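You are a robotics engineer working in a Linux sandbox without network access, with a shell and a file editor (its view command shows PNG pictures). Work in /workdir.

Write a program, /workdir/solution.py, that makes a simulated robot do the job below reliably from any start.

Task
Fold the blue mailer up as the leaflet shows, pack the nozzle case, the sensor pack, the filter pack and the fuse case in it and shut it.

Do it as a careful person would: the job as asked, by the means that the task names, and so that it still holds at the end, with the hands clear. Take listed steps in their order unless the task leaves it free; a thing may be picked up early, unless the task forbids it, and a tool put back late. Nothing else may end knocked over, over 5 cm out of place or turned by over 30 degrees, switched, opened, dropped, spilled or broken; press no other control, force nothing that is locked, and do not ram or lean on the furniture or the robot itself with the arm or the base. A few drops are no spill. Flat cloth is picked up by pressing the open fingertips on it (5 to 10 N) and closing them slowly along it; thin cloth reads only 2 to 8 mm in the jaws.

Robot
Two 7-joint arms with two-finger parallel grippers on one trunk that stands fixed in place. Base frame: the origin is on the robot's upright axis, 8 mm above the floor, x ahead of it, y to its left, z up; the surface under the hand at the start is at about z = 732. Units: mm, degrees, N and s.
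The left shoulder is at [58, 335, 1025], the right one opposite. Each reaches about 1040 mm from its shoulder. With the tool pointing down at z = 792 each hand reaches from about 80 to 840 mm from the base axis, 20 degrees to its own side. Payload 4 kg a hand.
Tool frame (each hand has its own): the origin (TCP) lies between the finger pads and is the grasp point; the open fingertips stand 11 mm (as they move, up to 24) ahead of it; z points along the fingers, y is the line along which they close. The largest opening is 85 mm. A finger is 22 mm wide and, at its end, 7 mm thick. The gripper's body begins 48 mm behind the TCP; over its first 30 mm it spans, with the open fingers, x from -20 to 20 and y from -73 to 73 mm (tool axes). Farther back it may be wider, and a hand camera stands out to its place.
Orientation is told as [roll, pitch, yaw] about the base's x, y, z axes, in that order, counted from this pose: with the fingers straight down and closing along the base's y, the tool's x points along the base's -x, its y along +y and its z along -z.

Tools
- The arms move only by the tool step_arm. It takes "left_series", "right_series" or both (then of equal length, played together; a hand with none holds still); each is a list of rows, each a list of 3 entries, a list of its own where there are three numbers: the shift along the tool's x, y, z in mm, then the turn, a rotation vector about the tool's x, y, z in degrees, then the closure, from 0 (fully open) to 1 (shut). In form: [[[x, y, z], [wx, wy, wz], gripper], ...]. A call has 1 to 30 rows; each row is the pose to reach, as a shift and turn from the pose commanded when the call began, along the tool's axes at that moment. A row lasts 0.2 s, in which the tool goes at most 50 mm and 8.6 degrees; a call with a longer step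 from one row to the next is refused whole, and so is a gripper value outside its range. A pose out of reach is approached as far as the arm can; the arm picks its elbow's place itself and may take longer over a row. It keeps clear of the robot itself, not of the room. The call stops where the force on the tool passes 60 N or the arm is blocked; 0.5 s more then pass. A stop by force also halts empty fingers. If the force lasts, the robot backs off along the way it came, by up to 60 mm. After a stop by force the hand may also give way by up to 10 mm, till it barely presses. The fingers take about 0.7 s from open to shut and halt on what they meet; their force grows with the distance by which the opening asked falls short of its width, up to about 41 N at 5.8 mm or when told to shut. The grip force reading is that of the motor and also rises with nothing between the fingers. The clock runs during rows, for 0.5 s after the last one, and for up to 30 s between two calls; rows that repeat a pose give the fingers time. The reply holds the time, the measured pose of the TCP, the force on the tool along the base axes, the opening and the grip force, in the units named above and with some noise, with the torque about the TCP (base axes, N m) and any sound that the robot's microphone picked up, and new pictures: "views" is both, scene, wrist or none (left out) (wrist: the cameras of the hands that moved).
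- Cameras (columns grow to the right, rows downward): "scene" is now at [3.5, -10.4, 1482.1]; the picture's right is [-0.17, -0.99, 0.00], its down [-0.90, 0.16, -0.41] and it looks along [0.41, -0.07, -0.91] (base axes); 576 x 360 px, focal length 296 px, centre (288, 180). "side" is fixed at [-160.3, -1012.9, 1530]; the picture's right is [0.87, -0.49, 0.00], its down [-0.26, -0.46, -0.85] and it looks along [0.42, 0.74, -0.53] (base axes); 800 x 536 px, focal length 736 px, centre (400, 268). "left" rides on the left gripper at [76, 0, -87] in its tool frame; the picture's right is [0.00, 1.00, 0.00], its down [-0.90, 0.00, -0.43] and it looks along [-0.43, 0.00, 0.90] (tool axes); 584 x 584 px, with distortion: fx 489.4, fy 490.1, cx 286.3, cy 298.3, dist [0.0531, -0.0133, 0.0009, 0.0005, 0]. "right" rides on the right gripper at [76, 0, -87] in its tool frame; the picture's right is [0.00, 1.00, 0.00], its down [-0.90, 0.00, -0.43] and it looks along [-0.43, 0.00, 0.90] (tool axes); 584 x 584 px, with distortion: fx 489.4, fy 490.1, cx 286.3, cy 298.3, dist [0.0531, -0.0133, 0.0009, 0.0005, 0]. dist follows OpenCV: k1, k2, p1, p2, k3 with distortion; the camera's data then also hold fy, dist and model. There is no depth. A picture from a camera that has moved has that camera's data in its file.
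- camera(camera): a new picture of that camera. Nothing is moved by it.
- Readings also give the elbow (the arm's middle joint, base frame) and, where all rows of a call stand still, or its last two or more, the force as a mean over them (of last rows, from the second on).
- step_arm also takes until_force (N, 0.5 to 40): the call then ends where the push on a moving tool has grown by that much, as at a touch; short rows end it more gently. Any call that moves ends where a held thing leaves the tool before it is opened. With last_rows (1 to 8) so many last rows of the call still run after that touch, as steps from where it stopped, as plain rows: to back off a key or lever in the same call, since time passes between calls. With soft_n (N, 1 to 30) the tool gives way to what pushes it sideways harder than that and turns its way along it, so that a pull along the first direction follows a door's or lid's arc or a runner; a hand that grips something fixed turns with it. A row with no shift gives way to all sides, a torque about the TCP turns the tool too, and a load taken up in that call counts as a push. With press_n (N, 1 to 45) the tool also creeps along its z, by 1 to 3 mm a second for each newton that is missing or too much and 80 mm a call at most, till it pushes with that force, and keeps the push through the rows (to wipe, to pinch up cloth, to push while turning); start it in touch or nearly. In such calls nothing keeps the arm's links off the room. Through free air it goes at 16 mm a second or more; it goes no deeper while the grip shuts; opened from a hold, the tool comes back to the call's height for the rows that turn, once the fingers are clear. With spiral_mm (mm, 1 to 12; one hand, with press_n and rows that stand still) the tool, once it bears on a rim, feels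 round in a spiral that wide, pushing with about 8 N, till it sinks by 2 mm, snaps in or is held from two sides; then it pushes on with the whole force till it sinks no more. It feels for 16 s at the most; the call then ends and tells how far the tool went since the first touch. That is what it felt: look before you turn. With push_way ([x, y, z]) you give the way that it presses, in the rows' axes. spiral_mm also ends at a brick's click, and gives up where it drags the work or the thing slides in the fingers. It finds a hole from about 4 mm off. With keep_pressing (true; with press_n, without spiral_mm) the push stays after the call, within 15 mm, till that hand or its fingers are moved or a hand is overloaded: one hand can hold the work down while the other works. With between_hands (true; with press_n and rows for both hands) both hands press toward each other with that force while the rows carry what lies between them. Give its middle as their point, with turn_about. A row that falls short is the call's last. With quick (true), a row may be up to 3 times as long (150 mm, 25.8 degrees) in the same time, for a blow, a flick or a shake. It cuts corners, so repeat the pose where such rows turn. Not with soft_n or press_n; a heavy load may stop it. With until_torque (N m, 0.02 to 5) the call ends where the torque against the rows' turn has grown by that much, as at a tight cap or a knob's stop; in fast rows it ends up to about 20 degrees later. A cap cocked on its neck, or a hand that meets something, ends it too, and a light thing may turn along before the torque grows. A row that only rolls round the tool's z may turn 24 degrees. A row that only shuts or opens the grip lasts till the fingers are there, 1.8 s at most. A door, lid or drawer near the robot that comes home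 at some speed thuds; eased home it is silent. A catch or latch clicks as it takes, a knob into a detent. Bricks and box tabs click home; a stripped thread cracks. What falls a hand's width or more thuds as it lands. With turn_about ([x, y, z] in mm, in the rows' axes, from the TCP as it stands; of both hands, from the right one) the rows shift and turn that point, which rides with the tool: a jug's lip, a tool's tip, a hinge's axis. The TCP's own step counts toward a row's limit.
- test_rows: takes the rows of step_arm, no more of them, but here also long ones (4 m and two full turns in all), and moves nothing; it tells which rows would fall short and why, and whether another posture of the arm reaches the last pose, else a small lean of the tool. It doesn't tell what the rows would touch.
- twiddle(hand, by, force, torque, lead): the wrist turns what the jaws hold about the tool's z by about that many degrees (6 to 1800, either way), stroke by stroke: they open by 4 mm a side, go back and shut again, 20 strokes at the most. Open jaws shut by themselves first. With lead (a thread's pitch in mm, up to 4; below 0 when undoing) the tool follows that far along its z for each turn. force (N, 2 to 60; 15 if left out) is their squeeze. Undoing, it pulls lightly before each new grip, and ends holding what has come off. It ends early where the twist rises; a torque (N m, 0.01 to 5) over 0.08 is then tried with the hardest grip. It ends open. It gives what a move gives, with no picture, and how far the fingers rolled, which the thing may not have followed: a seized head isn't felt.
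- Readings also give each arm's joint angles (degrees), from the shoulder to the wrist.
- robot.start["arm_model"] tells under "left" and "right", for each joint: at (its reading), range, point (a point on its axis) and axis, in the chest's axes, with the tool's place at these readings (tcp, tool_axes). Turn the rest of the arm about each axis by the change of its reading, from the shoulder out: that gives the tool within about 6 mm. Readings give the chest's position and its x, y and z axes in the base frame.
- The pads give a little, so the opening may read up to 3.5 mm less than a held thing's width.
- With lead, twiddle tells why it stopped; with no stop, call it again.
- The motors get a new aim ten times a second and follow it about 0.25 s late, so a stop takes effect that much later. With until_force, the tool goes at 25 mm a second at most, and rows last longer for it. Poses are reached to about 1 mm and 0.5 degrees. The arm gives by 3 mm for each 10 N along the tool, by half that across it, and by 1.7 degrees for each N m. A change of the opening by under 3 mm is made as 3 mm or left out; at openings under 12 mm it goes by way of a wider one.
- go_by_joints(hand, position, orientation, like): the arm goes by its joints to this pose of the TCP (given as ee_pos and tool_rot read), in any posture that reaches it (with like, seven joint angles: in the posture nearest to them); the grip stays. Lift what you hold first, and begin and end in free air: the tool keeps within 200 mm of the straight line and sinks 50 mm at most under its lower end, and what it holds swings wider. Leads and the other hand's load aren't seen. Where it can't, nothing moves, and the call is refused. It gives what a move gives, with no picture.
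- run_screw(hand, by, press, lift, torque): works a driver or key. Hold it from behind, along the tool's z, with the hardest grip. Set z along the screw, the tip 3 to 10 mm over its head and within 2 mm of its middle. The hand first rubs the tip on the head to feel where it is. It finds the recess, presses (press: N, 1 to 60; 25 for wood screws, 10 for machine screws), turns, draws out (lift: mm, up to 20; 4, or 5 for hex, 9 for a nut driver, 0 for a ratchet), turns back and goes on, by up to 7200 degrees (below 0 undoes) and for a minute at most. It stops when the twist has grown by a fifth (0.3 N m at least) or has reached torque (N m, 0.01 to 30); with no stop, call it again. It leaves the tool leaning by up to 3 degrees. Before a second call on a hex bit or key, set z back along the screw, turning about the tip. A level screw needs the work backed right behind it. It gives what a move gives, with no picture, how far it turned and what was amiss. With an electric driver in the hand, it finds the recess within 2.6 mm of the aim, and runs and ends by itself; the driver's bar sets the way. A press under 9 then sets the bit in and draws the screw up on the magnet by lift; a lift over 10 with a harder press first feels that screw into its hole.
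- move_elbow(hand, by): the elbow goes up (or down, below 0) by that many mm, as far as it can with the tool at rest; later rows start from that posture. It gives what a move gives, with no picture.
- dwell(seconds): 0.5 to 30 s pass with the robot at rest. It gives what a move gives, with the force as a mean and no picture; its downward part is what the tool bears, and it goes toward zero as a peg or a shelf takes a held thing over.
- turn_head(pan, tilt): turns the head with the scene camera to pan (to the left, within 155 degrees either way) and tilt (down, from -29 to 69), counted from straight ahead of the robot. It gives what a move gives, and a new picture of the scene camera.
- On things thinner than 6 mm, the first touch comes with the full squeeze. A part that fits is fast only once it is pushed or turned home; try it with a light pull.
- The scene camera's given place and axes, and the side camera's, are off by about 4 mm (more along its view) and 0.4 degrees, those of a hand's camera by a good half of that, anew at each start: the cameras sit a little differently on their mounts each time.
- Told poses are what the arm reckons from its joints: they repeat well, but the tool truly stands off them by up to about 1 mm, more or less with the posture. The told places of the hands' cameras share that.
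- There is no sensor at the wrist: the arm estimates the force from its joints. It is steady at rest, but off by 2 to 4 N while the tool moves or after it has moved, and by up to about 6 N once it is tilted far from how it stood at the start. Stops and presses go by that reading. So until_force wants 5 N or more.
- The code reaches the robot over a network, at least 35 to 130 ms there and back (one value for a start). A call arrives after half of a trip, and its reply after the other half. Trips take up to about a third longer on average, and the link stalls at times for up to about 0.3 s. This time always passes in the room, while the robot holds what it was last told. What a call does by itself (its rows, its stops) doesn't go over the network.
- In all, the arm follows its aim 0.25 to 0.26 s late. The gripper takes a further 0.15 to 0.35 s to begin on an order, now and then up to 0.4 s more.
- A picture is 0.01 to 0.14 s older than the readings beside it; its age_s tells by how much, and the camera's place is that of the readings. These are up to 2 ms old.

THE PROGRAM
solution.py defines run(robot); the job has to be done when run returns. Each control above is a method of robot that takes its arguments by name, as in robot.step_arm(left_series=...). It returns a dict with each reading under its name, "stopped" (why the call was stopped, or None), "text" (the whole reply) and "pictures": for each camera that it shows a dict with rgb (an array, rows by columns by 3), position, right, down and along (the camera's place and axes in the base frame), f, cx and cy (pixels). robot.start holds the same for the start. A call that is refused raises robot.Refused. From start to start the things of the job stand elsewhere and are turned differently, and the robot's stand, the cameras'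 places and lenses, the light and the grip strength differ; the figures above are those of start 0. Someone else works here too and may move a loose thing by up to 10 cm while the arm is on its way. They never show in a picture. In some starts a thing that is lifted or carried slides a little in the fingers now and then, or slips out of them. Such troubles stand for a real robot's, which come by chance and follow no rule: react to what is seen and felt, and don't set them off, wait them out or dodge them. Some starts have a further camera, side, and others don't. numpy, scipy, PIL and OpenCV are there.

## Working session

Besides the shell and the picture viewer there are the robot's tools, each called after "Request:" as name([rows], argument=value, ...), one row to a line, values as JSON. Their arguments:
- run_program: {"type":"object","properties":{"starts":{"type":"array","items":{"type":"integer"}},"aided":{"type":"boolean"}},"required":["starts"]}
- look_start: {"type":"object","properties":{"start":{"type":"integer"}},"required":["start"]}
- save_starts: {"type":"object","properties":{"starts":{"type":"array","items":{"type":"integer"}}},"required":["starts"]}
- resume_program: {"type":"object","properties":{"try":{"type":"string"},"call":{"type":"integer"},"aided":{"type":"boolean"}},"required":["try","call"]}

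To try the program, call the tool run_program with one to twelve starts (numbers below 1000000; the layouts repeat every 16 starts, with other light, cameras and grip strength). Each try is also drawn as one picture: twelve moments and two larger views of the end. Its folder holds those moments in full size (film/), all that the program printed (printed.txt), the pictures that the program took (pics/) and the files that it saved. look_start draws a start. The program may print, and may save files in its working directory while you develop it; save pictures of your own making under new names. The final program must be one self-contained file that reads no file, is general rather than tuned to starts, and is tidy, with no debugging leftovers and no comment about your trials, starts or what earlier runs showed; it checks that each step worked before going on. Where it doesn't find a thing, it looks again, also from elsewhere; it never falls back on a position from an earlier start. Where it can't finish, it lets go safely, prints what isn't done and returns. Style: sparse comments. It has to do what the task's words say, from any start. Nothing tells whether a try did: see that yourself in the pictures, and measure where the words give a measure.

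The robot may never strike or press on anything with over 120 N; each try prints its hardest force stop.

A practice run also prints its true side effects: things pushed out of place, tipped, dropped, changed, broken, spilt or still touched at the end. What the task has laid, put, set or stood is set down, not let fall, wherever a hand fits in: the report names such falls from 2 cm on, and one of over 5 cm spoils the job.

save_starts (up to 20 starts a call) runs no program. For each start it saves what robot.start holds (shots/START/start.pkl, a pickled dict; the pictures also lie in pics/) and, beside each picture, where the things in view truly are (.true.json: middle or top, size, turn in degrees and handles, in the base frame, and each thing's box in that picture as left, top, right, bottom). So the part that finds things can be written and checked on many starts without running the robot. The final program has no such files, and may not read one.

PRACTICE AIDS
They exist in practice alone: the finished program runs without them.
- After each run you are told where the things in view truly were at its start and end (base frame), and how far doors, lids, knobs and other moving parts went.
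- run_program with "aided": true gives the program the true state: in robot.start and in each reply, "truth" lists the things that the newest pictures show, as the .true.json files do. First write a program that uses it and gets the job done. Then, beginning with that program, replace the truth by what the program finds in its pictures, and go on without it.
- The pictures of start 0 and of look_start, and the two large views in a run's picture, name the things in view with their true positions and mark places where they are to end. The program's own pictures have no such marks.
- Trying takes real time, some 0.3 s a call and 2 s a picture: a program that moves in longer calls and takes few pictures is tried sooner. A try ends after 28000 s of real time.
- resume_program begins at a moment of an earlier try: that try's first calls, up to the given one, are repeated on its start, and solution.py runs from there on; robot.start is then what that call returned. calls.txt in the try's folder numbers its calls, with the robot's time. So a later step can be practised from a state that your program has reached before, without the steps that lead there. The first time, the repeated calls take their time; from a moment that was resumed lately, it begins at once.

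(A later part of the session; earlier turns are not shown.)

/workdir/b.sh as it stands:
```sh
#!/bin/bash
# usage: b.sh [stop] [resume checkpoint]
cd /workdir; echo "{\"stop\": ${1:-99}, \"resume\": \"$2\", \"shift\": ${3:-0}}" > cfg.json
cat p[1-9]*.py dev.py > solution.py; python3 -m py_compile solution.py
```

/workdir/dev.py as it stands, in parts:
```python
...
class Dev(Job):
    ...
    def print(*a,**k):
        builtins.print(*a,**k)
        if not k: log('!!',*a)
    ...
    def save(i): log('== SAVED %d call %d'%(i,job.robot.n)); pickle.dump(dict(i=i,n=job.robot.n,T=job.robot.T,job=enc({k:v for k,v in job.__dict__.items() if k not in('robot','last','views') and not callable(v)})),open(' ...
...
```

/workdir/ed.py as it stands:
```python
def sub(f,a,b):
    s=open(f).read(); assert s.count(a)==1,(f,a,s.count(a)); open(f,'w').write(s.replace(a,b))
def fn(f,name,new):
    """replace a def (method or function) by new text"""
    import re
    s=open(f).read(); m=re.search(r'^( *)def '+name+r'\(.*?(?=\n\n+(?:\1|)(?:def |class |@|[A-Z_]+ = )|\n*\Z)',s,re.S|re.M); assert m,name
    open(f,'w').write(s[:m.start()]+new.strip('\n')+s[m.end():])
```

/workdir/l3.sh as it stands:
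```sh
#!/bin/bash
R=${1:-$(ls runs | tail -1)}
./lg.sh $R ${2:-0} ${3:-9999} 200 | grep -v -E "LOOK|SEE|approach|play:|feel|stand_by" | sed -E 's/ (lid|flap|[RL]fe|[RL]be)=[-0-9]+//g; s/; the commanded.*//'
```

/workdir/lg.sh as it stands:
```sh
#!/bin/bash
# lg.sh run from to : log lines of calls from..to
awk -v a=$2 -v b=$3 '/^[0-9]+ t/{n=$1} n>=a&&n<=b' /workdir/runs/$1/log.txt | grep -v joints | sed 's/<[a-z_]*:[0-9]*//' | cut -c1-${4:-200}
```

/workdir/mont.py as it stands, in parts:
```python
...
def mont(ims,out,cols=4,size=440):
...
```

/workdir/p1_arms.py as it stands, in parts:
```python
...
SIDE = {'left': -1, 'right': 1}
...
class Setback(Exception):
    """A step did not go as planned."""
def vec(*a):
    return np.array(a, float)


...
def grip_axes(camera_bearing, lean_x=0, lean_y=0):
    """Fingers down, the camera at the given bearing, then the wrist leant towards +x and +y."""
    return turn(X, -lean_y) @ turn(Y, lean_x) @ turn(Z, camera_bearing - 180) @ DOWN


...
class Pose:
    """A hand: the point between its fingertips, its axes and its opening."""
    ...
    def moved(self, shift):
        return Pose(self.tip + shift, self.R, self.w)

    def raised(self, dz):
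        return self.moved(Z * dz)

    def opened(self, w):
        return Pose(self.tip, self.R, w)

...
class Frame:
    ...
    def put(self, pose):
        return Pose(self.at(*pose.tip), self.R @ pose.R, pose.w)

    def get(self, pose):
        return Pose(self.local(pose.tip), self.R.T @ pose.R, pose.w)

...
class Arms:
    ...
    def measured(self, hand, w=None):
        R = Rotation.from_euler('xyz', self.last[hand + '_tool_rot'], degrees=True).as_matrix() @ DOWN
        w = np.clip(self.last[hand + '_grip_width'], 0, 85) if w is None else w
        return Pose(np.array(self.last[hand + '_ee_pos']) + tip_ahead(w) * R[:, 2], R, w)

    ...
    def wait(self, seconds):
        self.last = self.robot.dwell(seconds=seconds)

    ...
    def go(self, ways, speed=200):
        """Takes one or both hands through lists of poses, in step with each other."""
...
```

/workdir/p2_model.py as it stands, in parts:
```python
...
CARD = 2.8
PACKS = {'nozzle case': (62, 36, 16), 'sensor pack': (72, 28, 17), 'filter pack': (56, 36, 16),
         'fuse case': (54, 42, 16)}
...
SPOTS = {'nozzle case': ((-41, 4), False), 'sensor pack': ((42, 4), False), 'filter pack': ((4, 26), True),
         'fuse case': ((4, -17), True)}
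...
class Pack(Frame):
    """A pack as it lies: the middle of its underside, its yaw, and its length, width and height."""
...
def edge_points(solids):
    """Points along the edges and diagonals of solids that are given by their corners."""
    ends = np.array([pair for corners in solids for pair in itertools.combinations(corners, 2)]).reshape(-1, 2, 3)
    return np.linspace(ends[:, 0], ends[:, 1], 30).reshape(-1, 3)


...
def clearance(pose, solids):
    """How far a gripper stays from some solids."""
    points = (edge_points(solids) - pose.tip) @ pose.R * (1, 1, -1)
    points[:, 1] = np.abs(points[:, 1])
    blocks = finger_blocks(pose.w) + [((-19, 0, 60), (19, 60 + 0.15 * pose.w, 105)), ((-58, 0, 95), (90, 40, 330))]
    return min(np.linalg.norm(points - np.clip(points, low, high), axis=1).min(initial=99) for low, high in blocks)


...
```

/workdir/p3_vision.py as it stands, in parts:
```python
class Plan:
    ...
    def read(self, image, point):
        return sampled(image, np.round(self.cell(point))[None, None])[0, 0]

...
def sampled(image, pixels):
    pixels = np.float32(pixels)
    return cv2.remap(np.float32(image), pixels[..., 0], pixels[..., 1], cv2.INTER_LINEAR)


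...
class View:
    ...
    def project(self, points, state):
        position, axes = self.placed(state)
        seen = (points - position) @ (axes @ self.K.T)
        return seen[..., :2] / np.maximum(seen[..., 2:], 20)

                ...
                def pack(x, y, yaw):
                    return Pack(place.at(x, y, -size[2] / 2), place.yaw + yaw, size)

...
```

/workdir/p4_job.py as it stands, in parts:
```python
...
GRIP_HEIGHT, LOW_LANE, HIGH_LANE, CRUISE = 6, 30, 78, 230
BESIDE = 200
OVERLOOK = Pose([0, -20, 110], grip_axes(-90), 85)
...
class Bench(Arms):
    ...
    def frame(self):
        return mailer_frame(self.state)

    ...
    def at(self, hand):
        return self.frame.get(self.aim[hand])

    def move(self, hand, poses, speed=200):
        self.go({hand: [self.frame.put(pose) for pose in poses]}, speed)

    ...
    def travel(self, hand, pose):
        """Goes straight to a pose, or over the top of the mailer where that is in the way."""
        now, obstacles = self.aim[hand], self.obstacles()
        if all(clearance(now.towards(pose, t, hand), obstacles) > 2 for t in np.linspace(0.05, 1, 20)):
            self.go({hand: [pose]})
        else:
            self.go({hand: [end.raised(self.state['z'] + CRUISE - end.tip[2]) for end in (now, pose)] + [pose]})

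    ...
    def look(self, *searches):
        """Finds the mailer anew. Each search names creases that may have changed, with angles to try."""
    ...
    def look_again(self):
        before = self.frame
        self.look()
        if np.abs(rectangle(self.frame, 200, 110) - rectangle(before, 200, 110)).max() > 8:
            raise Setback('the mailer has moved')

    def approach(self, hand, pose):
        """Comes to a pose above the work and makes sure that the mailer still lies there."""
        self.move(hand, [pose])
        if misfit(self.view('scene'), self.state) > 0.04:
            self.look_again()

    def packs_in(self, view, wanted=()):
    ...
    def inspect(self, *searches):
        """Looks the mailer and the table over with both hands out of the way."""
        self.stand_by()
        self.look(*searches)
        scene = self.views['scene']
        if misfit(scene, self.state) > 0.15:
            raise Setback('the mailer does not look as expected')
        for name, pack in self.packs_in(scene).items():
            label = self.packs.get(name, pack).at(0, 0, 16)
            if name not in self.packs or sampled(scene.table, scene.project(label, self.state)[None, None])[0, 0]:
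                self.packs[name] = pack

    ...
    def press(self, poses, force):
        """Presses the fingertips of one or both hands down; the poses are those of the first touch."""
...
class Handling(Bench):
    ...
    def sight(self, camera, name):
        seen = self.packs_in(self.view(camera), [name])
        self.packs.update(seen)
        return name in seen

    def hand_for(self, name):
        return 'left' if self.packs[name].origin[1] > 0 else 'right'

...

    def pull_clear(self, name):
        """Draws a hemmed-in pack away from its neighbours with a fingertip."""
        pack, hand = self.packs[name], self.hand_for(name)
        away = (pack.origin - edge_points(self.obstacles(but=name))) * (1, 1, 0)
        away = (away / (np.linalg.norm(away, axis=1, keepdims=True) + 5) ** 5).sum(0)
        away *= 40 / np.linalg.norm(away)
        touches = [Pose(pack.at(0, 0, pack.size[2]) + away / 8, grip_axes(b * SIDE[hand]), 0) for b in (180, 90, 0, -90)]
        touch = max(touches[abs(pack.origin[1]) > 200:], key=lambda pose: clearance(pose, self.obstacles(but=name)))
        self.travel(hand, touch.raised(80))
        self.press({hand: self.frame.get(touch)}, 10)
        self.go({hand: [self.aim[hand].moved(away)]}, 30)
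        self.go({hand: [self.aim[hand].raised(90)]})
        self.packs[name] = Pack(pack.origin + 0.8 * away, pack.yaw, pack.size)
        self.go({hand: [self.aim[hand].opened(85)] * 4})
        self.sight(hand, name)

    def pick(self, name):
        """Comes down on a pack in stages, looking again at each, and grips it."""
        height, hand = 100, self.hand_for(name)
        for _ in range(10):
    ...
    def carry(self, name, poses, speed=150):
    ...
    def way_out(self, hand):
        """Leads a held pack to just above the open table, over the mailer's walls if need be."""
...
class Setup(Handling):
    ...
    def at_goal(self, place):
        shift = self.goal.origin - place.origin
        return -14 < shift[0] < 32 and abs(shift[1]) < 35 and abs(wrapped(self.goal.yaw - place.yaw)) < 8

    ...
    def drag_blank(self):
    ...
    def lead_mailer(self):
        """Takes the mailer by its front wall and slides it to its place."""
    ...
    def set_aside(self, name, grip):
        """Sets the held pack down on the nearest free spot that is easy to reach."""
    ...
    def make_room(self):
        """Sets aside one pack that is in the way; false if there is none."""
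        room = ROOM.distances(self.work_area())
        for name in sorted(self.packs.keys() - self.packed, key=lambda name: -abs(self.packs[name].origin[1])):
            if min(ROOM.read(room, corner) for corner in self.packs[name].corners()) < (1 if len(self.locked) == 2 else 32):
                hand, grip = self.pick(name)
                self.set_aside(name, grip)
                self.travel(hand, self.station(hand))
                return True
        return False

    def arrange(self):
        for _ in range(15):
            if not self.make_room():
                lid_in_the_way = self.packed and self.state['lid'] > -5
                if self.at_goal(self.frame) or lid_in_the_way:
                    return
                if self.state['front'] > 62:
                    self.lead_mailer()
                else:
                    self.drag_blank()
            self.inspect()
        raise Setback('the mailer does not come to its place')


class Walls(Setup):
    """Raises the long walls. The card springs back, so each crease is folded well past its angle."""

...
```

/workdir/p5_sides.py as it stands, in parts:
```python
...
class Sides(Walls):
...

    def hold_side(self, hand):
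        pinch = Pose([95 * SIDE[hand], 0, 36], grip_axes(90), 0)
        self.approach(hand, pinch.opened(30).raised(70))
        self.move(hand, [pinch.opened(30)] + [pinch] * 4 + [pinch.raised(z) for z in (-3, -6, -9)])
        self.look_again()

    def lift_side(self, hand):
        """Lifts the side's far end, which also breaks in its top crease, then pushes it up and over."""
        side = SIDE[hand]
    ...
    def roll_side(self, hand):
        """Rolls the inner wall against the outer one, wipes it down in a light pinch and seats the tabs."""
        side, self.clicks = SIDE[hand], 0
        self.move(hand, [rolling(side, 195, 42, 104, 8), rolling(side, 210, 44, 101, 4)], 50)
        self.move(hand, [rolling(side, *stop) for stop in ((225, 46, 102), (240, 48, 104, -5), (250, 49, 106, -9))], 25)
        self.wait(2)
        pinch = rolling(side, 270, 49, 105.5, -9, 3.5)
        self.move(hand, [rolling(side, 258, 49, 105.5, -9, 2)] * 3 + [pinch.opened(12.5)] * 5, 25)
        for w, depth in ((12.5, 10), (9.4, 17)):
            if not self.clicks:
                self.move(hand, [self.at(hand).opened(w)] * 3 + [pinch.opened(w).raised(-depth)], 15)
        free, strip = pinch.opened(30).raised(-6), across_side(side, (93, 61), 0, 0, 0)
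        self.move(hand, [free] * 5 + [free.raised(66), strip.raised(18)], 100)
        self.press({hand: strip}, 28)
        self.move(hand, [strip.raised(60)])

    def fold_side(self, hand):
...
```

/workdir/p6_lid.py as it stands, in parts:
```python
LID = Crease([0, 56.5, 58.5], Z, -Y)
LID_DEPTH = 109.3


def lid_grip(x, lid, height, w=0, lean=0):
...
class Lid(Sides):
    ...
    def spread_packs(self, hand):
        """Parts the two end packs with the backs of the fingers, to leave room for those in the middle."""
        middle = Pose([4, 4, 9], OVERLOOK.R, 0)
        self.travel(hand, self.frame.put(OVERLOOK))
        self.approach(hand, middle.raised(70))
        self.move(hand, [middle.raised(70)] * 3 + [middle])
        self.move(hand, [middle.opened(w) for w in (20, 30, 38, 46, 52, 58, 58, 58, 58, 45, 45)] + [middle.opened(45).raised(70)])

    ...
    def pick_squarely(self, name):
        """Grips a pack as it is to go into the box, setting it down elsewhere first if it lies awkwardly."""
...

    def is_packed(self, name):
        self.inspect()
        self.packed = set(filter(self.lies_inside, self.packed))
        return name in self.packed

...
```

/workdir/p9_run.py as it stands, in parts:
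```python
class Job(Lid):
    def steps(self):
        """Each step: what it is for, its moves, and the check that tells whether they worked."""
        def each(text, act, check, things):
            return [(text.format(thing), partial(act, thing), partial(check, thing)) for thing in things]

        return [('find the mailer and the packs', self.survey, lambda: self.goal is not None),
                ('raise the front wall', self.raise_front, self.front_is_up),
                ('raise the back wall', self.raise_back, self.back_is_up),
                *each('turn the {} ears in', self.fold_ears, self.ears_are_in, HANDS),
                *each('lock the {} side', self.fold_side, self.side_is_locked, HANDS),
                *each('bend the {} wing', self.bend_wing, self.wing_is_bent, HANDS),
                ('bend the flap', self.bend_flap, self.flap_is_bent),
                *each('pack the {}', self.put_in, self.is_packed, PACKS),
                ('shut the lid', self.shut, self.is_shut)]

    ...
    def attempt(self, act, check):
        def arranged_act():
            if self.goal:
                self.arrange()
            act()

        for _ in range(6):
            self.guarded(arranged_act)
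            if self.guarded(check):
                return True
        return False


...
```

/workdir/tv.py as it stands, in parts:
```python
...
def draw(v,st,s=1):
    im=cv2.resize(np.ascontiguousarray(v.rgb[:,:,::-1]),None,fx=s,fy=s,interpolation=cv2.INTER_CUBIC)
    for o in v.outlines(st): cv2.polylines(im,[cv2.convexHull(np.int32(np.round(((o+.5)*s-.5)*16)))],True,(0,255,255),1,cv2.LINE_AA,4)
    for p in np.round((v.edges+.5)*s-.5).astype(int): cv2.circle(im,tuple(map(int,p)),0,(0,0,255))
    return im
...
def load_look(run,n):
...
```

```bash
cd /workdir && ./l3.sh 074_start3 186 222 | cut -c1-150; ./l3.sh 074_start9 229 240 | cut -c1-150;  ./l3.sh 074_start9 264 274 | cut -c1-150
```

```text
187 t296 hold_ears:5 |r 96.3,1.2,13.9 w2.8 F-0,-1,-0 M-0,0 y-1 back=72 front=76
188 t298 hold_ears:6 |r 95.0,2.0,3.0 w2.8 F5,-5,32 M-0,0 y-1 back=84 front=89
192 t300 lift_side:16 |l -235.3,1.1,70.8 w0.0 F0,2,0 M-1,0 y-1 back=84 front=89
195 t307 lift_side:21 |l -184.6,1.4,58.0 w0.0 F-4,0,-0 M-1,0 y-1 back=84 Li=14 Lo=6 Lt=55
196 t309 lift_side:22 |l -234.8,0.8,3.0 w0.0 F0,3,1 M-1,0 y-1 back=84 front=89 Li=4 Lo=1 Lt=26
197 t311 lift_side:23 |l -188.2,0.8,28.5 w0.0 F-1,-1,-0 M-1,1 y-1 back=83 front=89 Li=6 Lo=7 Lt=36
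198 t312 lift_side:24 |l -163.8,1.1,57.5 w0.0 F-3,0,-0 M-1,1 y-1 Li=9 Lo=28 Lt=45
199 t314 lift_side:25 |l -109.3,1.0,81.0 w0.0 F-5,-3,-1 M-1,1 y-1 Li=9 Lo=69 Lt=43
200 t316 lift_side:26 |l -72.9,1.6,71.9 w0.0 F-1,-2,3 M-1,1 y-1 Li=12 Lo=90 Lt=61
201 t319 lift_side:27 |l -61.8,1.6,70.7 w0.0 F-0,1,3 M-1,1 y-1 Li=11 Lo=90 Lt=67
202 t321 lift_side:28 |l -82.3,1.7,60.5 w58.0 F0,1,2 M-1,1 y-1 Li=12 Lo=90 Lt=76
203 t322 roll_side:3 |l -78.0,0.7,40.5 w44.3 F-2,2,4 M-1,1 y-1 Li=31 Lo=90 Lt=86
204 t324 roll_side:4 |l -89.4,0.9,20.3 w32.9 F2,2,3 M-1,1 y-1 Li=71 Lo=90 Lt=86
205 t327 wait |l -89.5,0.8,20.3 w33.2 F2,2,3 |r 94.2,2.3,3.0 w2.8 F4,-5,32 M-1,1 y-1 Li=71 Lo=90 Lt=86
206 t329 roll_side:7 |l -98.0,1.5,19.4 w14.3 F0,0,4 M-1,1 y-1 Li=107 Lo=90 Lt=74
    >> 207 heard: click, click
207 t332 roll_side:10 |l -97.8,2.4,11.1 w15.2 F-3,-0,9 M-1,1 y-1 Li=101 Lo=90 Lt=79
208 t335 roll_side:12 |l -91.9,0.7,80.3 w0.0 F-1,-1,0 M-1,1 y-1 Li=101 Lo=90 Lt=78
209 t336 press:2 |l -92.1,1.0,66.7 w0.0 F-2,1,1 M-1,1 y-1 Li=101 Lo=90 Lt=78
210 t337 press:6 |l -91.2,0.7,60.1 w0.0 F-2,-3,19 M-1,1 y-1 Li=97 Lo=90 Lt=82
211 t338 press:6 |l -91.1,0.7,59.8 w0.0 F-3,-5,26 M-1,1 y-1 Li=95 Lo=90 Lt=84
212 t339 roll_side:14 |l -91.9,0.8,122.3 w0.0 F-0,3,0 M-1,1 y-1 back=84 front=89 Li=93 Lt=86
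213 t342 fold_side:13 |r 94.9,4.1,91.8 w30.1 F1,1,-1 M0,1 y-1 Li=93 Lo=90 Lt=86
== CHECKPOINT 6 call 219: lock the right side
222 t358 hold_side:3 |l -93.7,2.1,36.2 w9.6 F-2,-3,16 M1,1 y0 back=88 front=88 Li=94 Lo=90 Lt=86
231 t388 hold_side:3 |l -94.5,0.3,35.8 w9.6 F-3,-5,15 M1,0 y-0 back=88 front=88 Li=88 Lo=90 Lt=93
235 t391 lift_side:16 |r 235.3,-0.0,70.2 w0.0 F1,1,-0 M0,-1 y1 back=88 front=88 Li=88 Lo=90 Lt=93
238 t399 lift_side:21 |r 183.3,-0.0,57.7 w0.0 F-0,1,1 M-3,1 y1 Li=88 Lo=90 Lt=93
239 t400 lift_side:22 |r 234.6,-0.3,3.5 w0.0 F0,1,1 M-3,1 y1 back=88 Li=88 Lo=90 Lt=93
240 t402 lift_side:23 |r 188.2,0.3,28.1 w0.0 F-0,5,4 M-2,1 y1 back=88 Li=88 Lo=90 Lt=93
266 t450 hold_side:3 |l -94.2,-0.2,36.1 w9.6 F-3,-5,18 M1,0 y1 back=91 front=91 Li=88 Lo=90 Lt=92
270 t452 lift_side:16 |r 236.3,-0.9,69.3 w0.0 F-0,1,-1 M1,-1 y1 back=91 front=91 Li=88 Lo=90 Lt=92
273 t459 lift_side:21 |r 184.1,-0.7,57.1 w0.0 F1,2,0 M-1,-0 y-0 Li=88 Lo=90 Lt=92 Ri=3 Rt=12
274 t461 lift_side:22 |r 235.7,-0.5,3.0 w0.0 F-1,1,1 M-1,-0 y-0 back=91 Li=88 Lo=90 Lt=92 Ri=3 Rt=12
```

```bash
cd /workdir && grep -h -A1 "hold_ears:5" runs/07[34]*/log.txt | grep -o -E "(back|front)=[0-9]+" | paste - - - - | sed 's/[a-z=]//g' | tr '\t\n' ' ;'; cat > t.py <<'E'
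exec(open('tv.py').read())
ims=[]
for run,n,p in (('074_start9',366,(842,-507)),('073_start14',292,(1054,-514))):
    V,b,a,T=load_look(run,n); im=draw(V[0],a,1.25); c=V[0].project(vec(*p,a['z']+16),a)*1.25
    cv2.circle(im,tuple(map(int,c)),20,(0,0,255),1); ims.append(im)
mont(ims,'v/a.png',2,720)
E
python3 t.py
```

```text
78 76 90 87;77 75 89 87;76 76 89 88;75 76 87 89;75 76 87 89;79 77 89 87;75 76 86 86;75 75 87 89;76 76 87 87;70 76 85 92;82 84 87 90;74 76 87 90;74 77 86 89;75 76 86 88;78 75 90 86;76 76 87 88;74 75 87 88;73 75 85 88;72 76 84 89;76 76 87 88;75 76 86 88;
```

View /workdir/v/a.png

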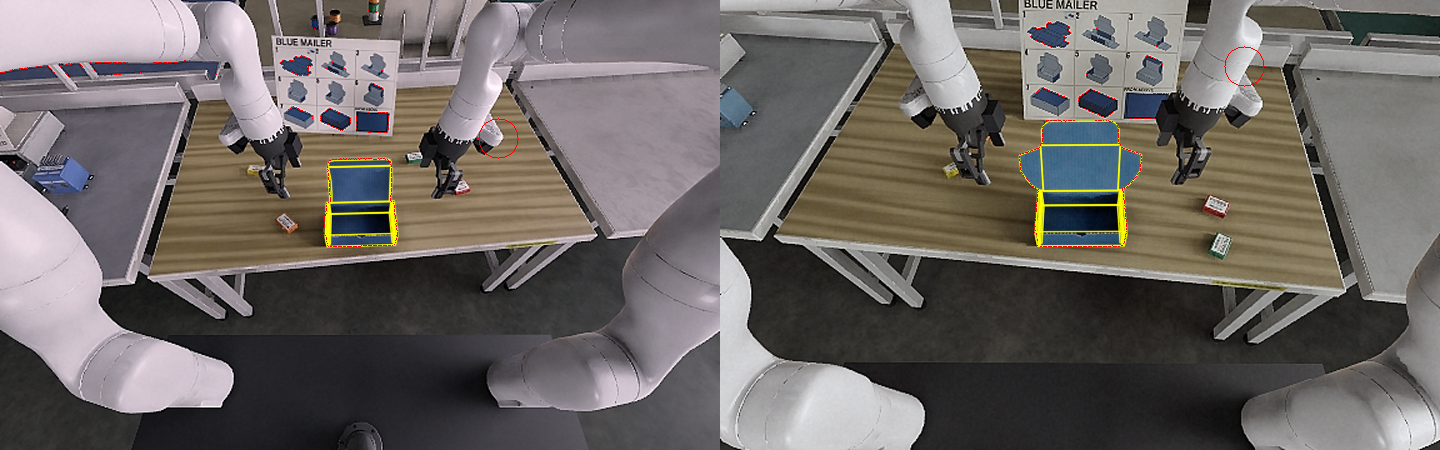

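```bash
cd /workdir && python3 - <<'E'
from ed import *
sub('p4_job.py',"""            label = self.packs.get(name, pack).at(0, 0, 16)
            if name not in self.packs or sampled(scene.table, scene.project(label, self.state)[None, None])[0, 0]:
                self.packs[name] = pack""","""            known = self.packs.setdefault(name, pack)
            gone = sampled(scene.table, scene.project(known.at(0, 0, 16), self.state)[None, None])[0, 0]
            if gone and np.linalg.norm(pack.origin - known.origin) < 130:
                self.packs[name] = pack""")
fn('p5_sides.py','hold_side','''
    def hold_side(self, hand):
        down = Pose([95 * SIDE[hand], 0, CARD], grip_axes(-90), 0)
        self.approach(hand, down.opened(30).raised(100))
        self.move(hand, [down.opened(30).raised(12), down.opened(20).raised(3)] + [down.raised(1)] * 4)
        self.move(hand, [down.raised(-12)], 30)
        self.look_again()
''')
sub('p5_sides.py',"""        self.press({hand: strip}, 28)
""","""        self.press({hand: strip}, 28)
        self.wait(2)
""")
E
./b.sh 7 runs/074_start9/cp6.pkl
```

```text
(no output)
```

Request:
resume_program(try="074_start9", call=228, aided=true)

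```text
start 9: the program ran to its end; ended at 455 s after 38 calls; force stops 0; side effects: none; picture: runs/075_start9/film.png
truly, at the start (base frame, mm): blue mailer middle [543.0, 7.0, 732.0], turned -54.0 degrees; nozzle case middle [592.0, 297.0, 739.0], turned 178.0 degrees; blue mailer inside top [546.0, 10.0, 734.0], turned -54.0 degrees; sensor pack middle [718.0, 265.0, 739.0], turned 85.0 degrees; filter pack middle [754.0, -191.0, 739.0], turned 102.0 degrees; fuse case middle [621.0, -326.0, 739.0], turned -72.0 degrees; blue mailer left inner wall middle [431.0, 161.0, 732.0], turned to 0.0 degrees (shut 90.0, open 0.0); blue mailer left back ear middle [540.0, 154.0, 732.0], turned to 0.0 degrees (shut 90.0, open 0.0); blue mailer left wall top middle [449.0, 136.0, 732.0], turned to 0.0 degrees (shut 90.0, open 0.0); blue mailer left outer wall middle [468.0, 110.0, 732.0], turned to -0.0 degrees (shut 90.0, open 0.0); blue mailer left lid wing middle [616.0, 194.0, 732.0], turned to 0.0 degrees (shut 90.0, open 0.0); blue mailer right front ear middle [546.0, -139.0, 732.0], turned to -0.0 degrees (shut 90.0, open 0.0); blue mailer front wall middle [475.0, -43.0, 732.0], turned to 0.0 degrees (shut 90.0, open 0.0); blue mailer left front ear middle [405.0, 55.0, 732.0], turned to -0.0 degrees (shut 90.0, open 0.0); blue mailer right outer wall middle [618.0, -95.0, 732.0], turned to -0.0 degrees (shut 90.0, open 0.0); blue mailer right wall top middle [637.0, -121.0, 732.0], turned to 0.0 degrees (shut 90.0, open 0.0)
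truly, at the end (base frame, mm): blue mailer middle [468.0, 0.0, 732.0], turned -89.0 degrees; nozzle case middle [592.0, 297.0, 739.0], turned 178.0 degrees; blue mailer inside top [472.0, 0.0, 734.0], turned -89.0 degrees; sensor pack middle [696.0, 340.0, 739.0], turned 85.0 degrees; filter pack middle [754.0, -191.0, 739.0], turned 102.0 degrees; fuse case middle [621.0, -326.0, 739.0], turned -72.0 degrees; blue mailer left lid wing middle [553.0, 109.0, 837.0], turned to 0.1 degrees (shut 90.0, open 0.0); blue mailer right lid wing middle [555.0, -107.0, 837.0], turned to 0.1 degrees (shut 90.0, open 0.0); blue mailer right wall top middle [469.0, -95.0, 789.0], turned to 92.8 degrees (shut 90.0, open 0.0); blue mailer left wall top middle [466.0, 95.0, 789.0], turned to 91.7 degrees (shut 90.0, open 0.0); blue mailer right outer wall middle [469.0, -98.0, 761.0], turned to 89.5 degrees (shut 90.0, open 0.0); blue mailer left outer wall middle [466.0, 99.0, 761.0], turned to 89.5 degrees (shut 90.0, open 0.0); blue mailer right inner wall middle [469.0, -91.0, 761.0], turned to 86.5 degrees (shut 90.0, open 0.0); blue mailer tuck flap middle [594.0, 2.0, 905.0], turned to 1.1 degrees (shut 90.0, open 0.0); blue mailer right front ear middle [437.0, -95.0, 760.0], turned to 89.5 degrees (shut 90.0, open 0.0); blue mailer left inner wall middle [467.0, 91.0, 761.0], turned to 87.6 degrees (shut 90.0, open 0.0)
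truly, parts that move: blue mailer left inner wall turns from 90 (shut) to 0 (open) degrees: 0 at the start, 0 to 102.8 on the way, 87.6 at the end; blue mailer left back ear turns from 90 (shut) to 0 (open) degrees: 0 at the start, -44.1 to 159.2 on the way, 89.5 at the end; blue mailer left wall top turns from 90 (shut) to 0 (open) degrees: 0 at the start, 0 to 98.4 on the way, 91.7 at the end; blue mailer left outer wall turns from 90 (shut) to 0 (open) degrees: -0 at the start, -0 to 90.5 on the way, 89.5 at the end; blue mailer left lid wing turns from 90 (shut) to 0 (open) degrees: 0 at the start, 0 to 0.1 on the way, 0.1 at the end; blue mailer right front ear turns from 90 (shut) to 0 (open) degrees: -0 at the start, -20.2 to 162.2 on the way, 89.5 at the end; blue mailer front wall turns from 90 (shut) to 0 (open) degrees: 0 at the start, 0 to 143.6 on the way, 88.9 at the end; blue mailer left front ear turns from 90 (shut) to 0 (open) degrees: -0 at the start, -20.2 to 160.4 on the way, 89.5 at the end
tries 6:1@266
```

```bash
cd /workdir && ./l3.sh "" | cut -c1-170
```

```text
== CHECKPOINT 6 call 229: lock the right side
233 t394 hold_side:3 |l -95.3,-0.4,4.2 w9.2 F-0,-1,2 M-0,0 y-0 back=88 front=88 Li=87 Lo=90 Lt=93
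234 t395 hold_side:4 |l -94.5,-0.0,4.0 w9.2 F-5,-6,28 M1,0 y1 back=88 front=88 Li=87 Lo=90 Lt=93
238 t397 lift_side:16 |r 236.1,-0.9,69.0 w0.0 F-0,1,0 M0,-0 y0 back=88 front=88 Li=87 Lo=90 Lt=93
241 t404 lift_side:21 |r 184.8,-0.9,59.0 w0.0 F4,-0,6 M-1,-0 y-1 back=88 Li=87 Lo=90 Lt=93 Ri=18 Rt=55
242 t406 lift_side:22 |r 234.7,-0.7,3.3 w0.0 F0,1,1 M-1,-0 y-1 back=88 front=88 Li=87 Lo=90 Lt=93 Ri=3 Rt=19
243 t408 lift_side:23 |r 189.2,-1.0,27.9 w0.0 F0,4,3 M0,-0 y-1 back=88 front=88 Li=87 Lo=90 Lt=93 Ri=8 Ro=7 Rt=35
244 t410 lift_side:24 |r 164.8,-0.4,56.9 w0.0 F1,4,4 M0,-0 y-1 Li=87 Lo=90 Lt=93 Ri=11 Ro=27 Rt=44
245 t412 lift_side:25 |r 109.9,0.3,79.2 w0.0 F-0,4,6 M0,-0 y-1 Li=87 Lo=90 Lt=93 Ri=11 Ro=68 Rt=45
246 t415 lift_side:26 |r 74.3,-0.2,70.8 w0.0 F-0,2,2 M0,1 y-1 Li=87 Lo=90 Lt=93 Ri=15 Ro=90 Rt=61
247 t418 lift_side:27 |r 63.0,-0.1,69.3 w0.0 F0,2,3 M0,1 y-1 Li=87 Lo=90 Lt=93 Ri=14 Ro=90 Rt=67
248 t420 lift_side:28 |r 83.6,-0.4,59.2 w59.2 F1,3,3 M0,1 y-1 Li=87 Lo=90 Lt=93 Ri=14 Ro=90 Rt=76
249 t422 roll_side:3 |r 77.4,-1.0,39.0 w46.4 F0,1,2 M0,1 y-1 Li=88 Lo=90 Lt=93 Ri=18 Ro=90 Rt=99
250 t424 roll_side:4 |r 89.6,-0.3,17.9 w32.4 F-1,0,1 M0,1 y0 Li=88 Lo=90 Lt=93 Ri=59 Ro=90 Rt=99
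251 t426 wait |l -94.6,1.8,2.3 w9.2 F-4,-2,20 |r 89.8,0.0,18.0 w32.4 F-1,1,0 M0,1 y0 Li=88 Lo=90 Lt=93 Ri=59 Ro=90 Rt=99
252 t429 roll_side:7 |r 98.0,0.8,18.8 w15.2 F-0,2,5 M1,2 y0 Li=88 Lo=90 Lt=93 Ri=104 Ro=90 Rt=76
    >> 253 heard: click, click
253 t431 roll_side:10 |r 98.2,1.5,13.4 w14.8 F2,0,13 M1,2 y0 Li=88 Lo=90 Lt=93 Ri=101 Ro=90 Rt=80
254 t434 roll_side:12 |r 92.2,-0.6,79.6 w0.0 F-0,0,2 M1,2 y0 Li=88 Lo=90 Lt=93 Ri=100 Ro=90 Rt=80
255 t435 press:2 |r 92.9,-0.5,66.7 w0.0 F1,2,0 M1,2 y0 Li=88 Lo=90 Lt=93 Ri=100 Ro=90 Rt=80
256 t436 press:6 |r 91.9,-0.5,59.5 w0.0 F2,-3,17 M1,2 y0 Li=88 Lo=90 Lt=93 Ri=89 Ro=90 Rt=92
257 t437 press:6 |r 91.9,-0.5,59.2 w0.0 F4,-5,26 M1,2 y0 Li=88 Lo=90 Lt=93 Ri=86 Ro=90 Rt=94
258 t440 wait |l -94.3,2.0,2.3 w9.2 F-4,-2,21 |r 91.9,-0.5,59.2 w0.0 F4,-5,26 M1,2 y0 Li=88 Lo=90 Lt=93 Ri=86 Ro=90 Rt=94
259 t441 roll_side:15 |r 93.2,0.3,121.7 w0.0 F1,0,1 M1,2 y0 back=89 front=89 Li=88 Lo=90 Lt=93 Ri=86 Rt=93
260 t444 fold_side:13 |l -94.5,2.1,93.0 w30.0 F-1,1,1 M1,2 y0 Li=88 Lo=90 Lt=92 Ri=86 Ro=90 Rt=93
== CHECKPOINT 7 call 266: bend the left wing
!! tries 6:1@266
```

```bash
cd /workdir && python3 - <<'E'
from ed import *
fn('p4_job.py','arrange','''
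    def arrange(self):
        """Brings the mailer to its place with room round it, unless its lid already overhangs the front wall."""
        for _ in range(15):
            if len(self.locked) == 2 and (self.at_goal(self.frame) or self.state['lid'] > -5):
                return
            if not self.make_room():
                if self.at_goal(self.frame):
                    return
                if self.state['front'] > 62:
                    self.lead_mailer()
                else:
                    self.drag_blank()
            self.inspect()
        raise Setback('the mailer does not come to its place')
''')
sub('p4_job.py',"< (1 if len(self.locked) == 2 else 32):","< 32:")
fn('p6_lid.py','put_in','''
    def lower_in(self, name, hand, width):
        """Carries the held pack over the side wall and down to its spot."""
        x, y = SPOTS[name][0]

        def through(*points):
            return [self.frame.put(Pose(point, OVERLOOK.R, width)) for point in points]

        self.look_again()
        beside, short = BESIDE * SIDE[hand], min(y, CLEAR_OF_LID)
        self.carry(name, self.way_out(hand) + through((beside, -20, LOW_LANE), (beside, -20, HIGH_LANE),
                                                      (x, -20, HIGH_LANE), (x, short, HIGH_LANE)), 200)
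        self.look_again()
        slide, z = self.slide(hand, name), CARD + GRIP_HEIGHT + 0.3
        self.carry(name, through((x, short + slide, HIGH_LANE), (x, short + slide, HIGH_LANE - 40),
                                 (x, y + slide, z + 22), (x, y + slide, z + 8)), 100)
        self.carry(name, through((x, y + slide, z)), 25)
        if self.frame.get(self.measured(hand)).tip[2] > z + 5:
            raise Setback(f'something lies under the {name}')

    def put_in(self, name):
        (x, y), lengthwise = SPOTS[name]
        hand, grip = self.pick_squarely(name)
        try:
            self.lower_in(name, hand, grip.w)
        except Setback:
            if self.carrier:
                self.set_aside(name, grip)
            # A pack that has slipped out just above its spot lies where it should.
            if np.linalg.norm(self.at(hand).tip - (x, y, 0)) > 40:
                raise
        self.carrier, free = None, self.at(hand).opened(grip.w + 8)
        above = free.moved(vec(0, min(CLEAR_OF_LID - y, 0), HIGH_LANE - free.tip[2]))
        self.move(hand, [free] * 4 + [free.raised(max(31 - free.tip[2], 0)), above], 100)
        yaw = self.state['yaw'] + 90 * (not lengthwise)
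        self.packs[name] = Pack(self.frame.at(x, y, CARD / 2), yaw, self.packs[name].size)
        inside = self.packed | {name}
        if inside == {other for other in SPOTS if not SPOTS[other][1]}:
            self.spread_packs(hand)
        self.move(hand, [OVERLOOK] * 2)
        self.look()
        seen = self.packs_in(self.views[hand], inside)
        self.packs.update(seen)
        self.packed |= inside & seen.keys()
        self.move(hand, [Pose([160 * SIDE[hand], -40, 200], OVERLOOK.R, 85)])
''')
fn('p6_lid.py','is_packed','''
    def missing(self, last):
        names = list(PACKS)
        return [name for name in names[:names.index(last) + 1] if name not in self.packed]

    def pack(self, name):
        self.put_in(self.missing(name)[0])

    def is_packed(self, name):
        self.inspect()
        self.packed = set(filter(self.lies_inside, self.packed))
        return not self.missing(name)
''')
sub('p6_lid.py',"LID_DEPTH = 109.3\n","LID_DEPTH = 109.3\nCLEAR_OF_LID = 4\n")
sub('p9_run.py',"self.put_in, self.is_packed","self.pack, self.is_packed")
sub('p9_run.py',"for _ in range(6):","for _ in range(8):")
E
grep -n "self.packed" p*.py
```

```text
p4_job.py:19:        self.locked, self.packed = set(), set()
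p4_job.py:266:        self.packed.discard(name)
p4_job.py:417:        for name in sorted(self.packs.keys() - self.packed, key=lambda name: -abs(self.packs[name].origin[1])):
p6_lid.py:145:        inside = self.packed | {name}
p6_lid.py:152:        self.packed |= inside & seen.keys()
p6_lid.py:162:        return [name for name in names[:names.index(last) + 1] if name not in self.packed]
p6_lid.py:169:        self.packed = set(filter(self.lies_inside, self.packed))
```

```bash
cd /workdir && cat > exp.py <<'E'
plan={'nozzle case':('high',-60),'sensor pack':('low',0),'filter pack':('high',100)}
orig=s.carry
def carry(name,poses,speed=150):
    hand=s.carrier; kind,x=plan.get(name,('',0))
    if kind=='high' and speed==200: poses=poses[:-2]+[s.frame.put(Pose([x,-20,HIGH_LANE],OVERLOOK.R,poses[-1].w))]
    elif kind=='low' and speed==100 and len(poses)==4 and abs(s.frame.get(poses[-1]).tip[0])<60: poses=poses[:3]
    else: return orig(name,poses,speed)
    del plan[name]; orig(name,poses,speed); s.carrier=None
    s.go({hand:[s.aim[hand].opened(s.aim[hand].w+8)]*5}); raise Setback('TEST DROP')
s.carry=carry
for i,(what,act,check) in list(enumerate(s.steps()))[10:]:
    ok=s.attempt(act,check); print(what,ok,s.robot.n); save(i+1)
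    if not ok: break
E
./b.sh 99 runs/074_start3/cp10.pkl
```

```text
(no output)
```

Request:
resume_program(try="074_start3", call=303, aided=true)

```text
start 3: the program crashed; ended at 517 s after 20 calls; force stops 0; side effects: spare nozzles was dropped, not set down; nozzle case was let fall 6 cm into its place; picture: runs/076_start3/film.png
truly, at the start (base frame, mm): blue mailer middle [442.0, 14.0, 738.0], turned -126.0 degrees; nozzle case middle [497.0, 453.0, 744.0], turned 24.0 degrees; blue mailer inside top [445.0, 11.0, 739.0], turned -126.0 degrees; sensor pack middle [363.0, 446.0, 745.0], turned 120.0 degrees; filter pack middle [439.0, -247.0, 744.0], turned 44.0 degrees; fuse case middle [536.0, -302.0, 744.0], turned -31.0 degrees; blue mailer lid middle [579.0, -84.0, 738.0], turned to -0.0 degrees (shut 90.0, open 0.0); blue mailer back wall middle [511.0, -36.0, 738.0], turned to -0.0 degrees (shut 90.0, open 0.0); blue mailer right lid wing middle [517.0, -173.0, 738.0], turned to 0.0 degrees (shut 90.0, open 0.0); blue mailer right back ear middle [441.0, -132.0, 738.0], turned to 0.0 degrees (shut 90.0, open 0.0); blue mailer tuck flap middle [644.0, -131.0, 738.0], turned to -0.0 degrees (shut 90.0, open 0.0); blue mailer left lid wing middle [643.0, 3.0, 738.0], turned to 0.0 degrees (shut 90.0, open 0.0); blue mailer right outer wall middle [368.0, -90.0, 738.0], turned to -0.0 degrees (shut 90.0, open 0.0); blue mailer left back ear middle [580.0, 62.0, 738.0], turned to 0.0 degrees (shut 90.0, open 0.0); blue mailer right wall top middle [350.0, -116.0, 738.0], turned to 0.0 degrees (shut 90.0, open 0.0); blue mailer right inner wall middle [331.0, -141.0, 738.0], turned to 0.0 degrees (shut 90.0, open 0.0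)
truly, at the end (base frame, mm): blue mailer middle [448.0, -7.0, 738.0], turned -88.0 degrees; nozzle case middle [427.0, 51.0, 747.0], turned -176.0 degrees; blue mailer inside top [452.0, -7.0, 739.0], turned -88.0 degrees; sensor pack middle [363.0, 446.0, 745.0], turned 120.0 degrees; filter pack middle [421.0, -317.0, 744.0], turned 15.0 degrees; fuse case middle [536.0, -302.0, 744.0], turned -31.0 degrees; blue mailer left lid wing middle [511.0, 82.0, 854.0], turned to 91.8 degrees (shut 90.0, open 0.0); blue mailer right lid wing middle [518.0, -89.0, 854.0], turned to 96.4 degrees (shut 90.0, open 0.0); blue mailer right wall top middle [452.0, -102.0, 795.0], turned to 93.0 degrees (shut 90.0, open 0.0); blue mailer left wall top middle [444.0, 88.0, 795.0], turned to 85.3 degrees (shut 90.0, open 0.0); blue mailer tuck flap middle [550.0, -3.0, 913.0], turned to 51.5 degrees (shut 90.0, open 0.0); blue mailer right outer wall middle [452.0, -106.0, 766.0], turned to 89.5 degrees (shut 90.0, open 0.0); blue mailer right inner wall middle [451.0, -99.0, 766.0], turned to 86.3 degrees (shut 90.0, open 0.0); blue mailer right front ear middle [420.0, -104.0, 765.0], turned to 89.5 degrees (shut 90.0, open 0.0); blue mailer left outer wall middle [444.0, 91.0, 766.0], turned to 89.5 degrees (shut 90.0, open 0.0); blue mailer left inner wall middle [444.0, 84.0, 767.0], turned to 93.9 degrees (shut 90.0, open 0.0)
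truly, parts that move: blue mailer lid turns from 90 (shut) to 0 (open) degrees: -0 at the start, -60.8 to 20.6 on the way, -29.1 at the end; blue mailer back wall turns from 90 (shut) to 0 (open) degrees: -0 at the start, -0 to 151.5 on the way, 89.5 at the end; blue mailer right lid wing turns from 90 (shut) to 0 (open) degrees: 0 at the start, 0 to 168.8 on the way, 96.4 at the end; blue mailer right back ear turns from 90 (shut) to 0 (open) degrees: 0 at the start, -45.7 to 160.7 on the way, 89.5 at the end; blue mailer tuck flap turns from 90 (shut) to 0 (open) degrees: -0 at the start, -0 to 94.6 on the way, 51.5 at the end; blue mailer left lid wing turns from 90 (shut) to 0 (open) degrees: 0 at the start, 0 to 161.8 on the way, 91.8 at the end; blue mailer right outer wall turns from 90 (shut) to 0 (open) degrees: -0 at the start, -0 to 90.5 on the way, 89.5 at the end; blue mailer left back ear turns from 90 (shut) to 0 (open) degrees: 0 at the start, -45.7 to 159.5 on the way, 89.5 at the end
Setback: TEST DROP
Traceback (most recent call last):
  File "solution.py", line 1637, in run
    if os.path.exists('/workdir/exp.py'): exec(open('/workdir/exp.py').read(),{**globals(),'job':job,'s':job,'save':save}); return
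                                          ~~~~^^^^^^^^^^^^^^^^^^^^^^^^^^^^^^^^^^^^^^^^^^^^^^^^^^^^^^^^^^^^^^^^^^^^^^^^^^^^
  File "<string>", line 12, in <module>
  File "solution.py", line 1541, in attempt
    self.guarded(arranged_act)
    ~~~~~~~~~~~~^^^^^^^^^^^^^^
  File "solution.py", line 1528, in guarded
    return action()
  File "solution.py", line 1538, in arranged_act
    act()
    ~~~^^
  File "solution.py", line 1465, in pack
    self.put_in(self.missing(name)[0])
    ~~~~~~~~~~~^^^^^^^^^^^^^^^^^^^^^^^
  File "solution.py", line 1431, in put_in
    hand, grip = self.pick_squarely(name)
                 ~~~~~~~~~~~~~~~~~~^^^^^^
  File "solution.py", line 1404, in pick_squarely
    hand, grip = self.pick(name)
                 ~~~~~~~~~^^^^^^
  File "solution.py", line 859, in pick
    self.pull_clear(name)
    ~~~~~~~~~~~~~~~^^^^^^
  File "solution.py", line 842, in pull_clear
    touch = max(touches[abs(pack.origin[1]) > 200:], key=lambda pose: clearance(pose, self.obstacles(but=name)))
                ~~~~~~~^^^^^^^^^^^^^^^^^^^^^^^^^^^^
TypeError: slice indices must be integers or None or have an __index__ method
```

```bash
cd /workdir && python3 - <<'E'
from ed import *
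fn('p4_job.py','pull_clear','''
    def pull_clear(self, name):
        """Draws a hemmed-in pack away from its neighbours with a fingertip."""
        pack, hand, obstacles = self.packs[name], self.hand_for(name), self.obstacles(but=name)
        away = (pack.origin - edge_points(obstacles)) * (1, 1, 0)
        away = (away / (np.linalg.norm(away, axis=1, keepdims=True) + 5) ** 5).sum(0)
        away *= 40 / np.linalg.norm(away)
        bearings = (90, 0, -90) if abs(pack.origin[1]) > 200 else (180, 90, 0, -90)
        touches = [Pose(pack.at(0, 0, pack.size[2]) + away / 8, grip_axes(b * SIDE[hand]), 0) for b in bearings]
        touch = max(touches, key=lambda pose: min(clearance(pose.raised(z), obstacles) for z in (0, 80)))
        self.travel(hand, touch.raised(80))
        self.press({hand: self.frame.get(touch)}, 10)
        self.go({hand: [self.aim[hand].moved(away)]}, 30)
        self.go({hand: [self.aim[hand].raised(90)]})
        self.packs[name] = Pack(pack.origin + 0.8 * away, pack.yaw, pack.size)
        self.go({hand: [self.aim[hand].opened(85)] * 4})
        self.look()
        self.sight(hand, name)
''')
E
./b.sh 99 runs/074_start3/cp10.pkl
```

```text
(no output)
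```

Request:
resume_program(try="074_start3", call=303, aided=true)

```text
start 3: the program ran to its end; ended at 827 s after 230 calls; force stops 2, the hardest at 82 N; side effects: spare nozzles was dropped, not set down; nozzle case was let fall 6 cm into its place; sensor pack was let fall 2 cm into its place; picture: runs/077_start3/film.png
truly, at the start (base frame, mm): blue mailer middle [442.0, 14.0, 738.0], turned -126.0 degrees; nozzle case middle [497.0, 453.0, 744.0], turned 24.0 degrees; blue mailer inside top [445.0, 11.0, 739.0], turned -126.0 degrees; sensor pack middle [363.0, 446.0, 745.0], turned 120.0 degrees; filter pack middle [439.0, -247.0, 744.0], turned 44.0 degrees; fuse case middle [536.0, -302.0, 744.0], turned -31.0 degrees; blue mailer lid middle [579.0, -84.0, 738.0], turned to -0.0 degrees (shut 90.0, open 0.0); blue mailer back wall middle [511.0, -36.0, 738.0], turned to -0.0 degrees (shut 90.0, open 0.0); blue mailer right lid wing middle [517.0, -173.0, 738.0], turned to 0.0 degrees (shut 90.0, open 0.0); blue mailer right back ear middle [441.0, -132.0, 738.0], turned to 0.0 degrees (shut 90.0, open 0.0); blue mailer tuck flap middle [644.0, -131.0, 738.0], turned to -0.0 degrees (shut 90.0, open 0.0); blue mailer left lid wing middle [643.0, 3.0, 738.0], turned to 0.0 degrees (shut 90.0, open 0.0); blue mailer right outer wall middle [368.0, -90.0, 738.0], turned to -0.0 degrees (shut 90.0, open 0.0); blue mailer left back ear middle [580.0, 62.0, 738.0], turned to 0.0 degrees (shut 90.0, open 0.0); blue mailer right wall top middle [350.0, -116.0, 738.0], turned to 0.0 degrees (shut 90.0, open 0.0); blue mailer right inner wall middle [331.0, -141.0, 738.0], turned to 0.0 degrees (shut 90.0, open 0.0)
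truly, at the end (base frame, mm): blue mailer middle [449.0, 3.0, 738.0], turned -89.0 degrees; nozzle case middle [450.0, 61.0, 747.0], turned 3.0 degrees; blue mailer inside top [453.0, 3.0, 739.0], turned -89.0 degrees; sensor pack middle [454.0, -58.0, 748.0], turned 1.0 degrees; filter pack middle [474.0, 0.0, 747.0], turned 92.0 degrees; fuse case middle [432.0, -1.0, 747.0], turned 92.0 degrees; blue mailer right wall top middle [451.0, -93.0, 795.0], turned to 92.7 degrees (shut 90.0, open 0.0); blue mailer left wall top middle [447.0, 98.0, 795.0], turned to 85.4 degrees (shut 90.0, open 0.0); blue mailer right lid wing middle [451.0, -82.0, 772.0], turned to 96.2 degrees (shut 90.0, open 0.0); blue mailer right outer wall middle [451.0, -96.0, 766.0], turned to 89.5 degrees (shut 90.0, open 0.0); blue mailer left lid wing middle [447.0, 89.0, 772.0], turned to 91.6 degrees (shut 90.0, open 0.0); blue mailer right inner wall middle [451.0, -89.0, 766.0], turned to 86.6 degrees (shut 90.0, open 0.0); blue mailer left outer wall middle [447.0, 101.0, 766.0], turned to 89.5 degrees (shut 90.0, open 0.0); blue mailer left inner wall middle [447.0, 94.0, 767.0], turned to 93.9 degrees (shut 90.0, open 0.0); blue mailer lid middle [450.0, 3.0, 792.0], turned to 91.4 degrees (shut 90.0, open 0.0); blue mailer front wall middle [392.0, 1.0, 766.0], turned to 89.4 degrees (shut 90.0, open 0.0)
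truly, parts that move: blue mailer lid turns from 90 (shut) to 0 (open) degrees: -0 at the start, -29.1 to 91.5 on the way, 91.4 at the end; blue mailer back wall turns from 90 (shut) to 0 (open) degrees: -0 at the start, -0 to 91.3 on the way, 91 at the end; blue mailer right lid wing turns from 90 (shut) to 0 (open) degrees: 0 at the start, 0 to 96.4 on the way, 96.2 at the end; blue mailer right back ear turns from 90 (shut) to 0 (open) degrees: 0 at the start, 0 to 90.3 on the way, 89.5 at the end; blue mailer tuck flap turns from 90 (shut) to 0 (open) degrees: -0 at the start, -0 to 95.4 on the way, 88.1 at the end; blue mailer left lid wing turns from 90 (shut) to 0 (open) degrees: 0 at the start, 0 to 91.8 on the way, 91.6 at the end; blue mailer right outer wall turns from 90 (shut) to 0 (open) degrees: -0 at the start, -0 to 90.4 on the way, 89.5 at the end; blue mailer left back ear turns from 90 (shut) to 0 (open) degrees: 0 at the start, 0 to 89.8 on the way, 89.8 at the end
Setback: TEST DROP
pack the nozzle case True 361
pack the sensor pack True 396
Setback: TEST DROP
Setback: stopped in row 3 (right hand): the force on the tool passed its limit at 82 N (the readings are from after the stop); the commanded pose is now the measured one
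Setback: stopped in row 3 (right hand): the force on the tool passed its limit at 74 N (the readings are from after the stop); the commanded pose is now the measured one
pack the filter pack True 474
pack the fuse case True 501
shut the lid True 533
```

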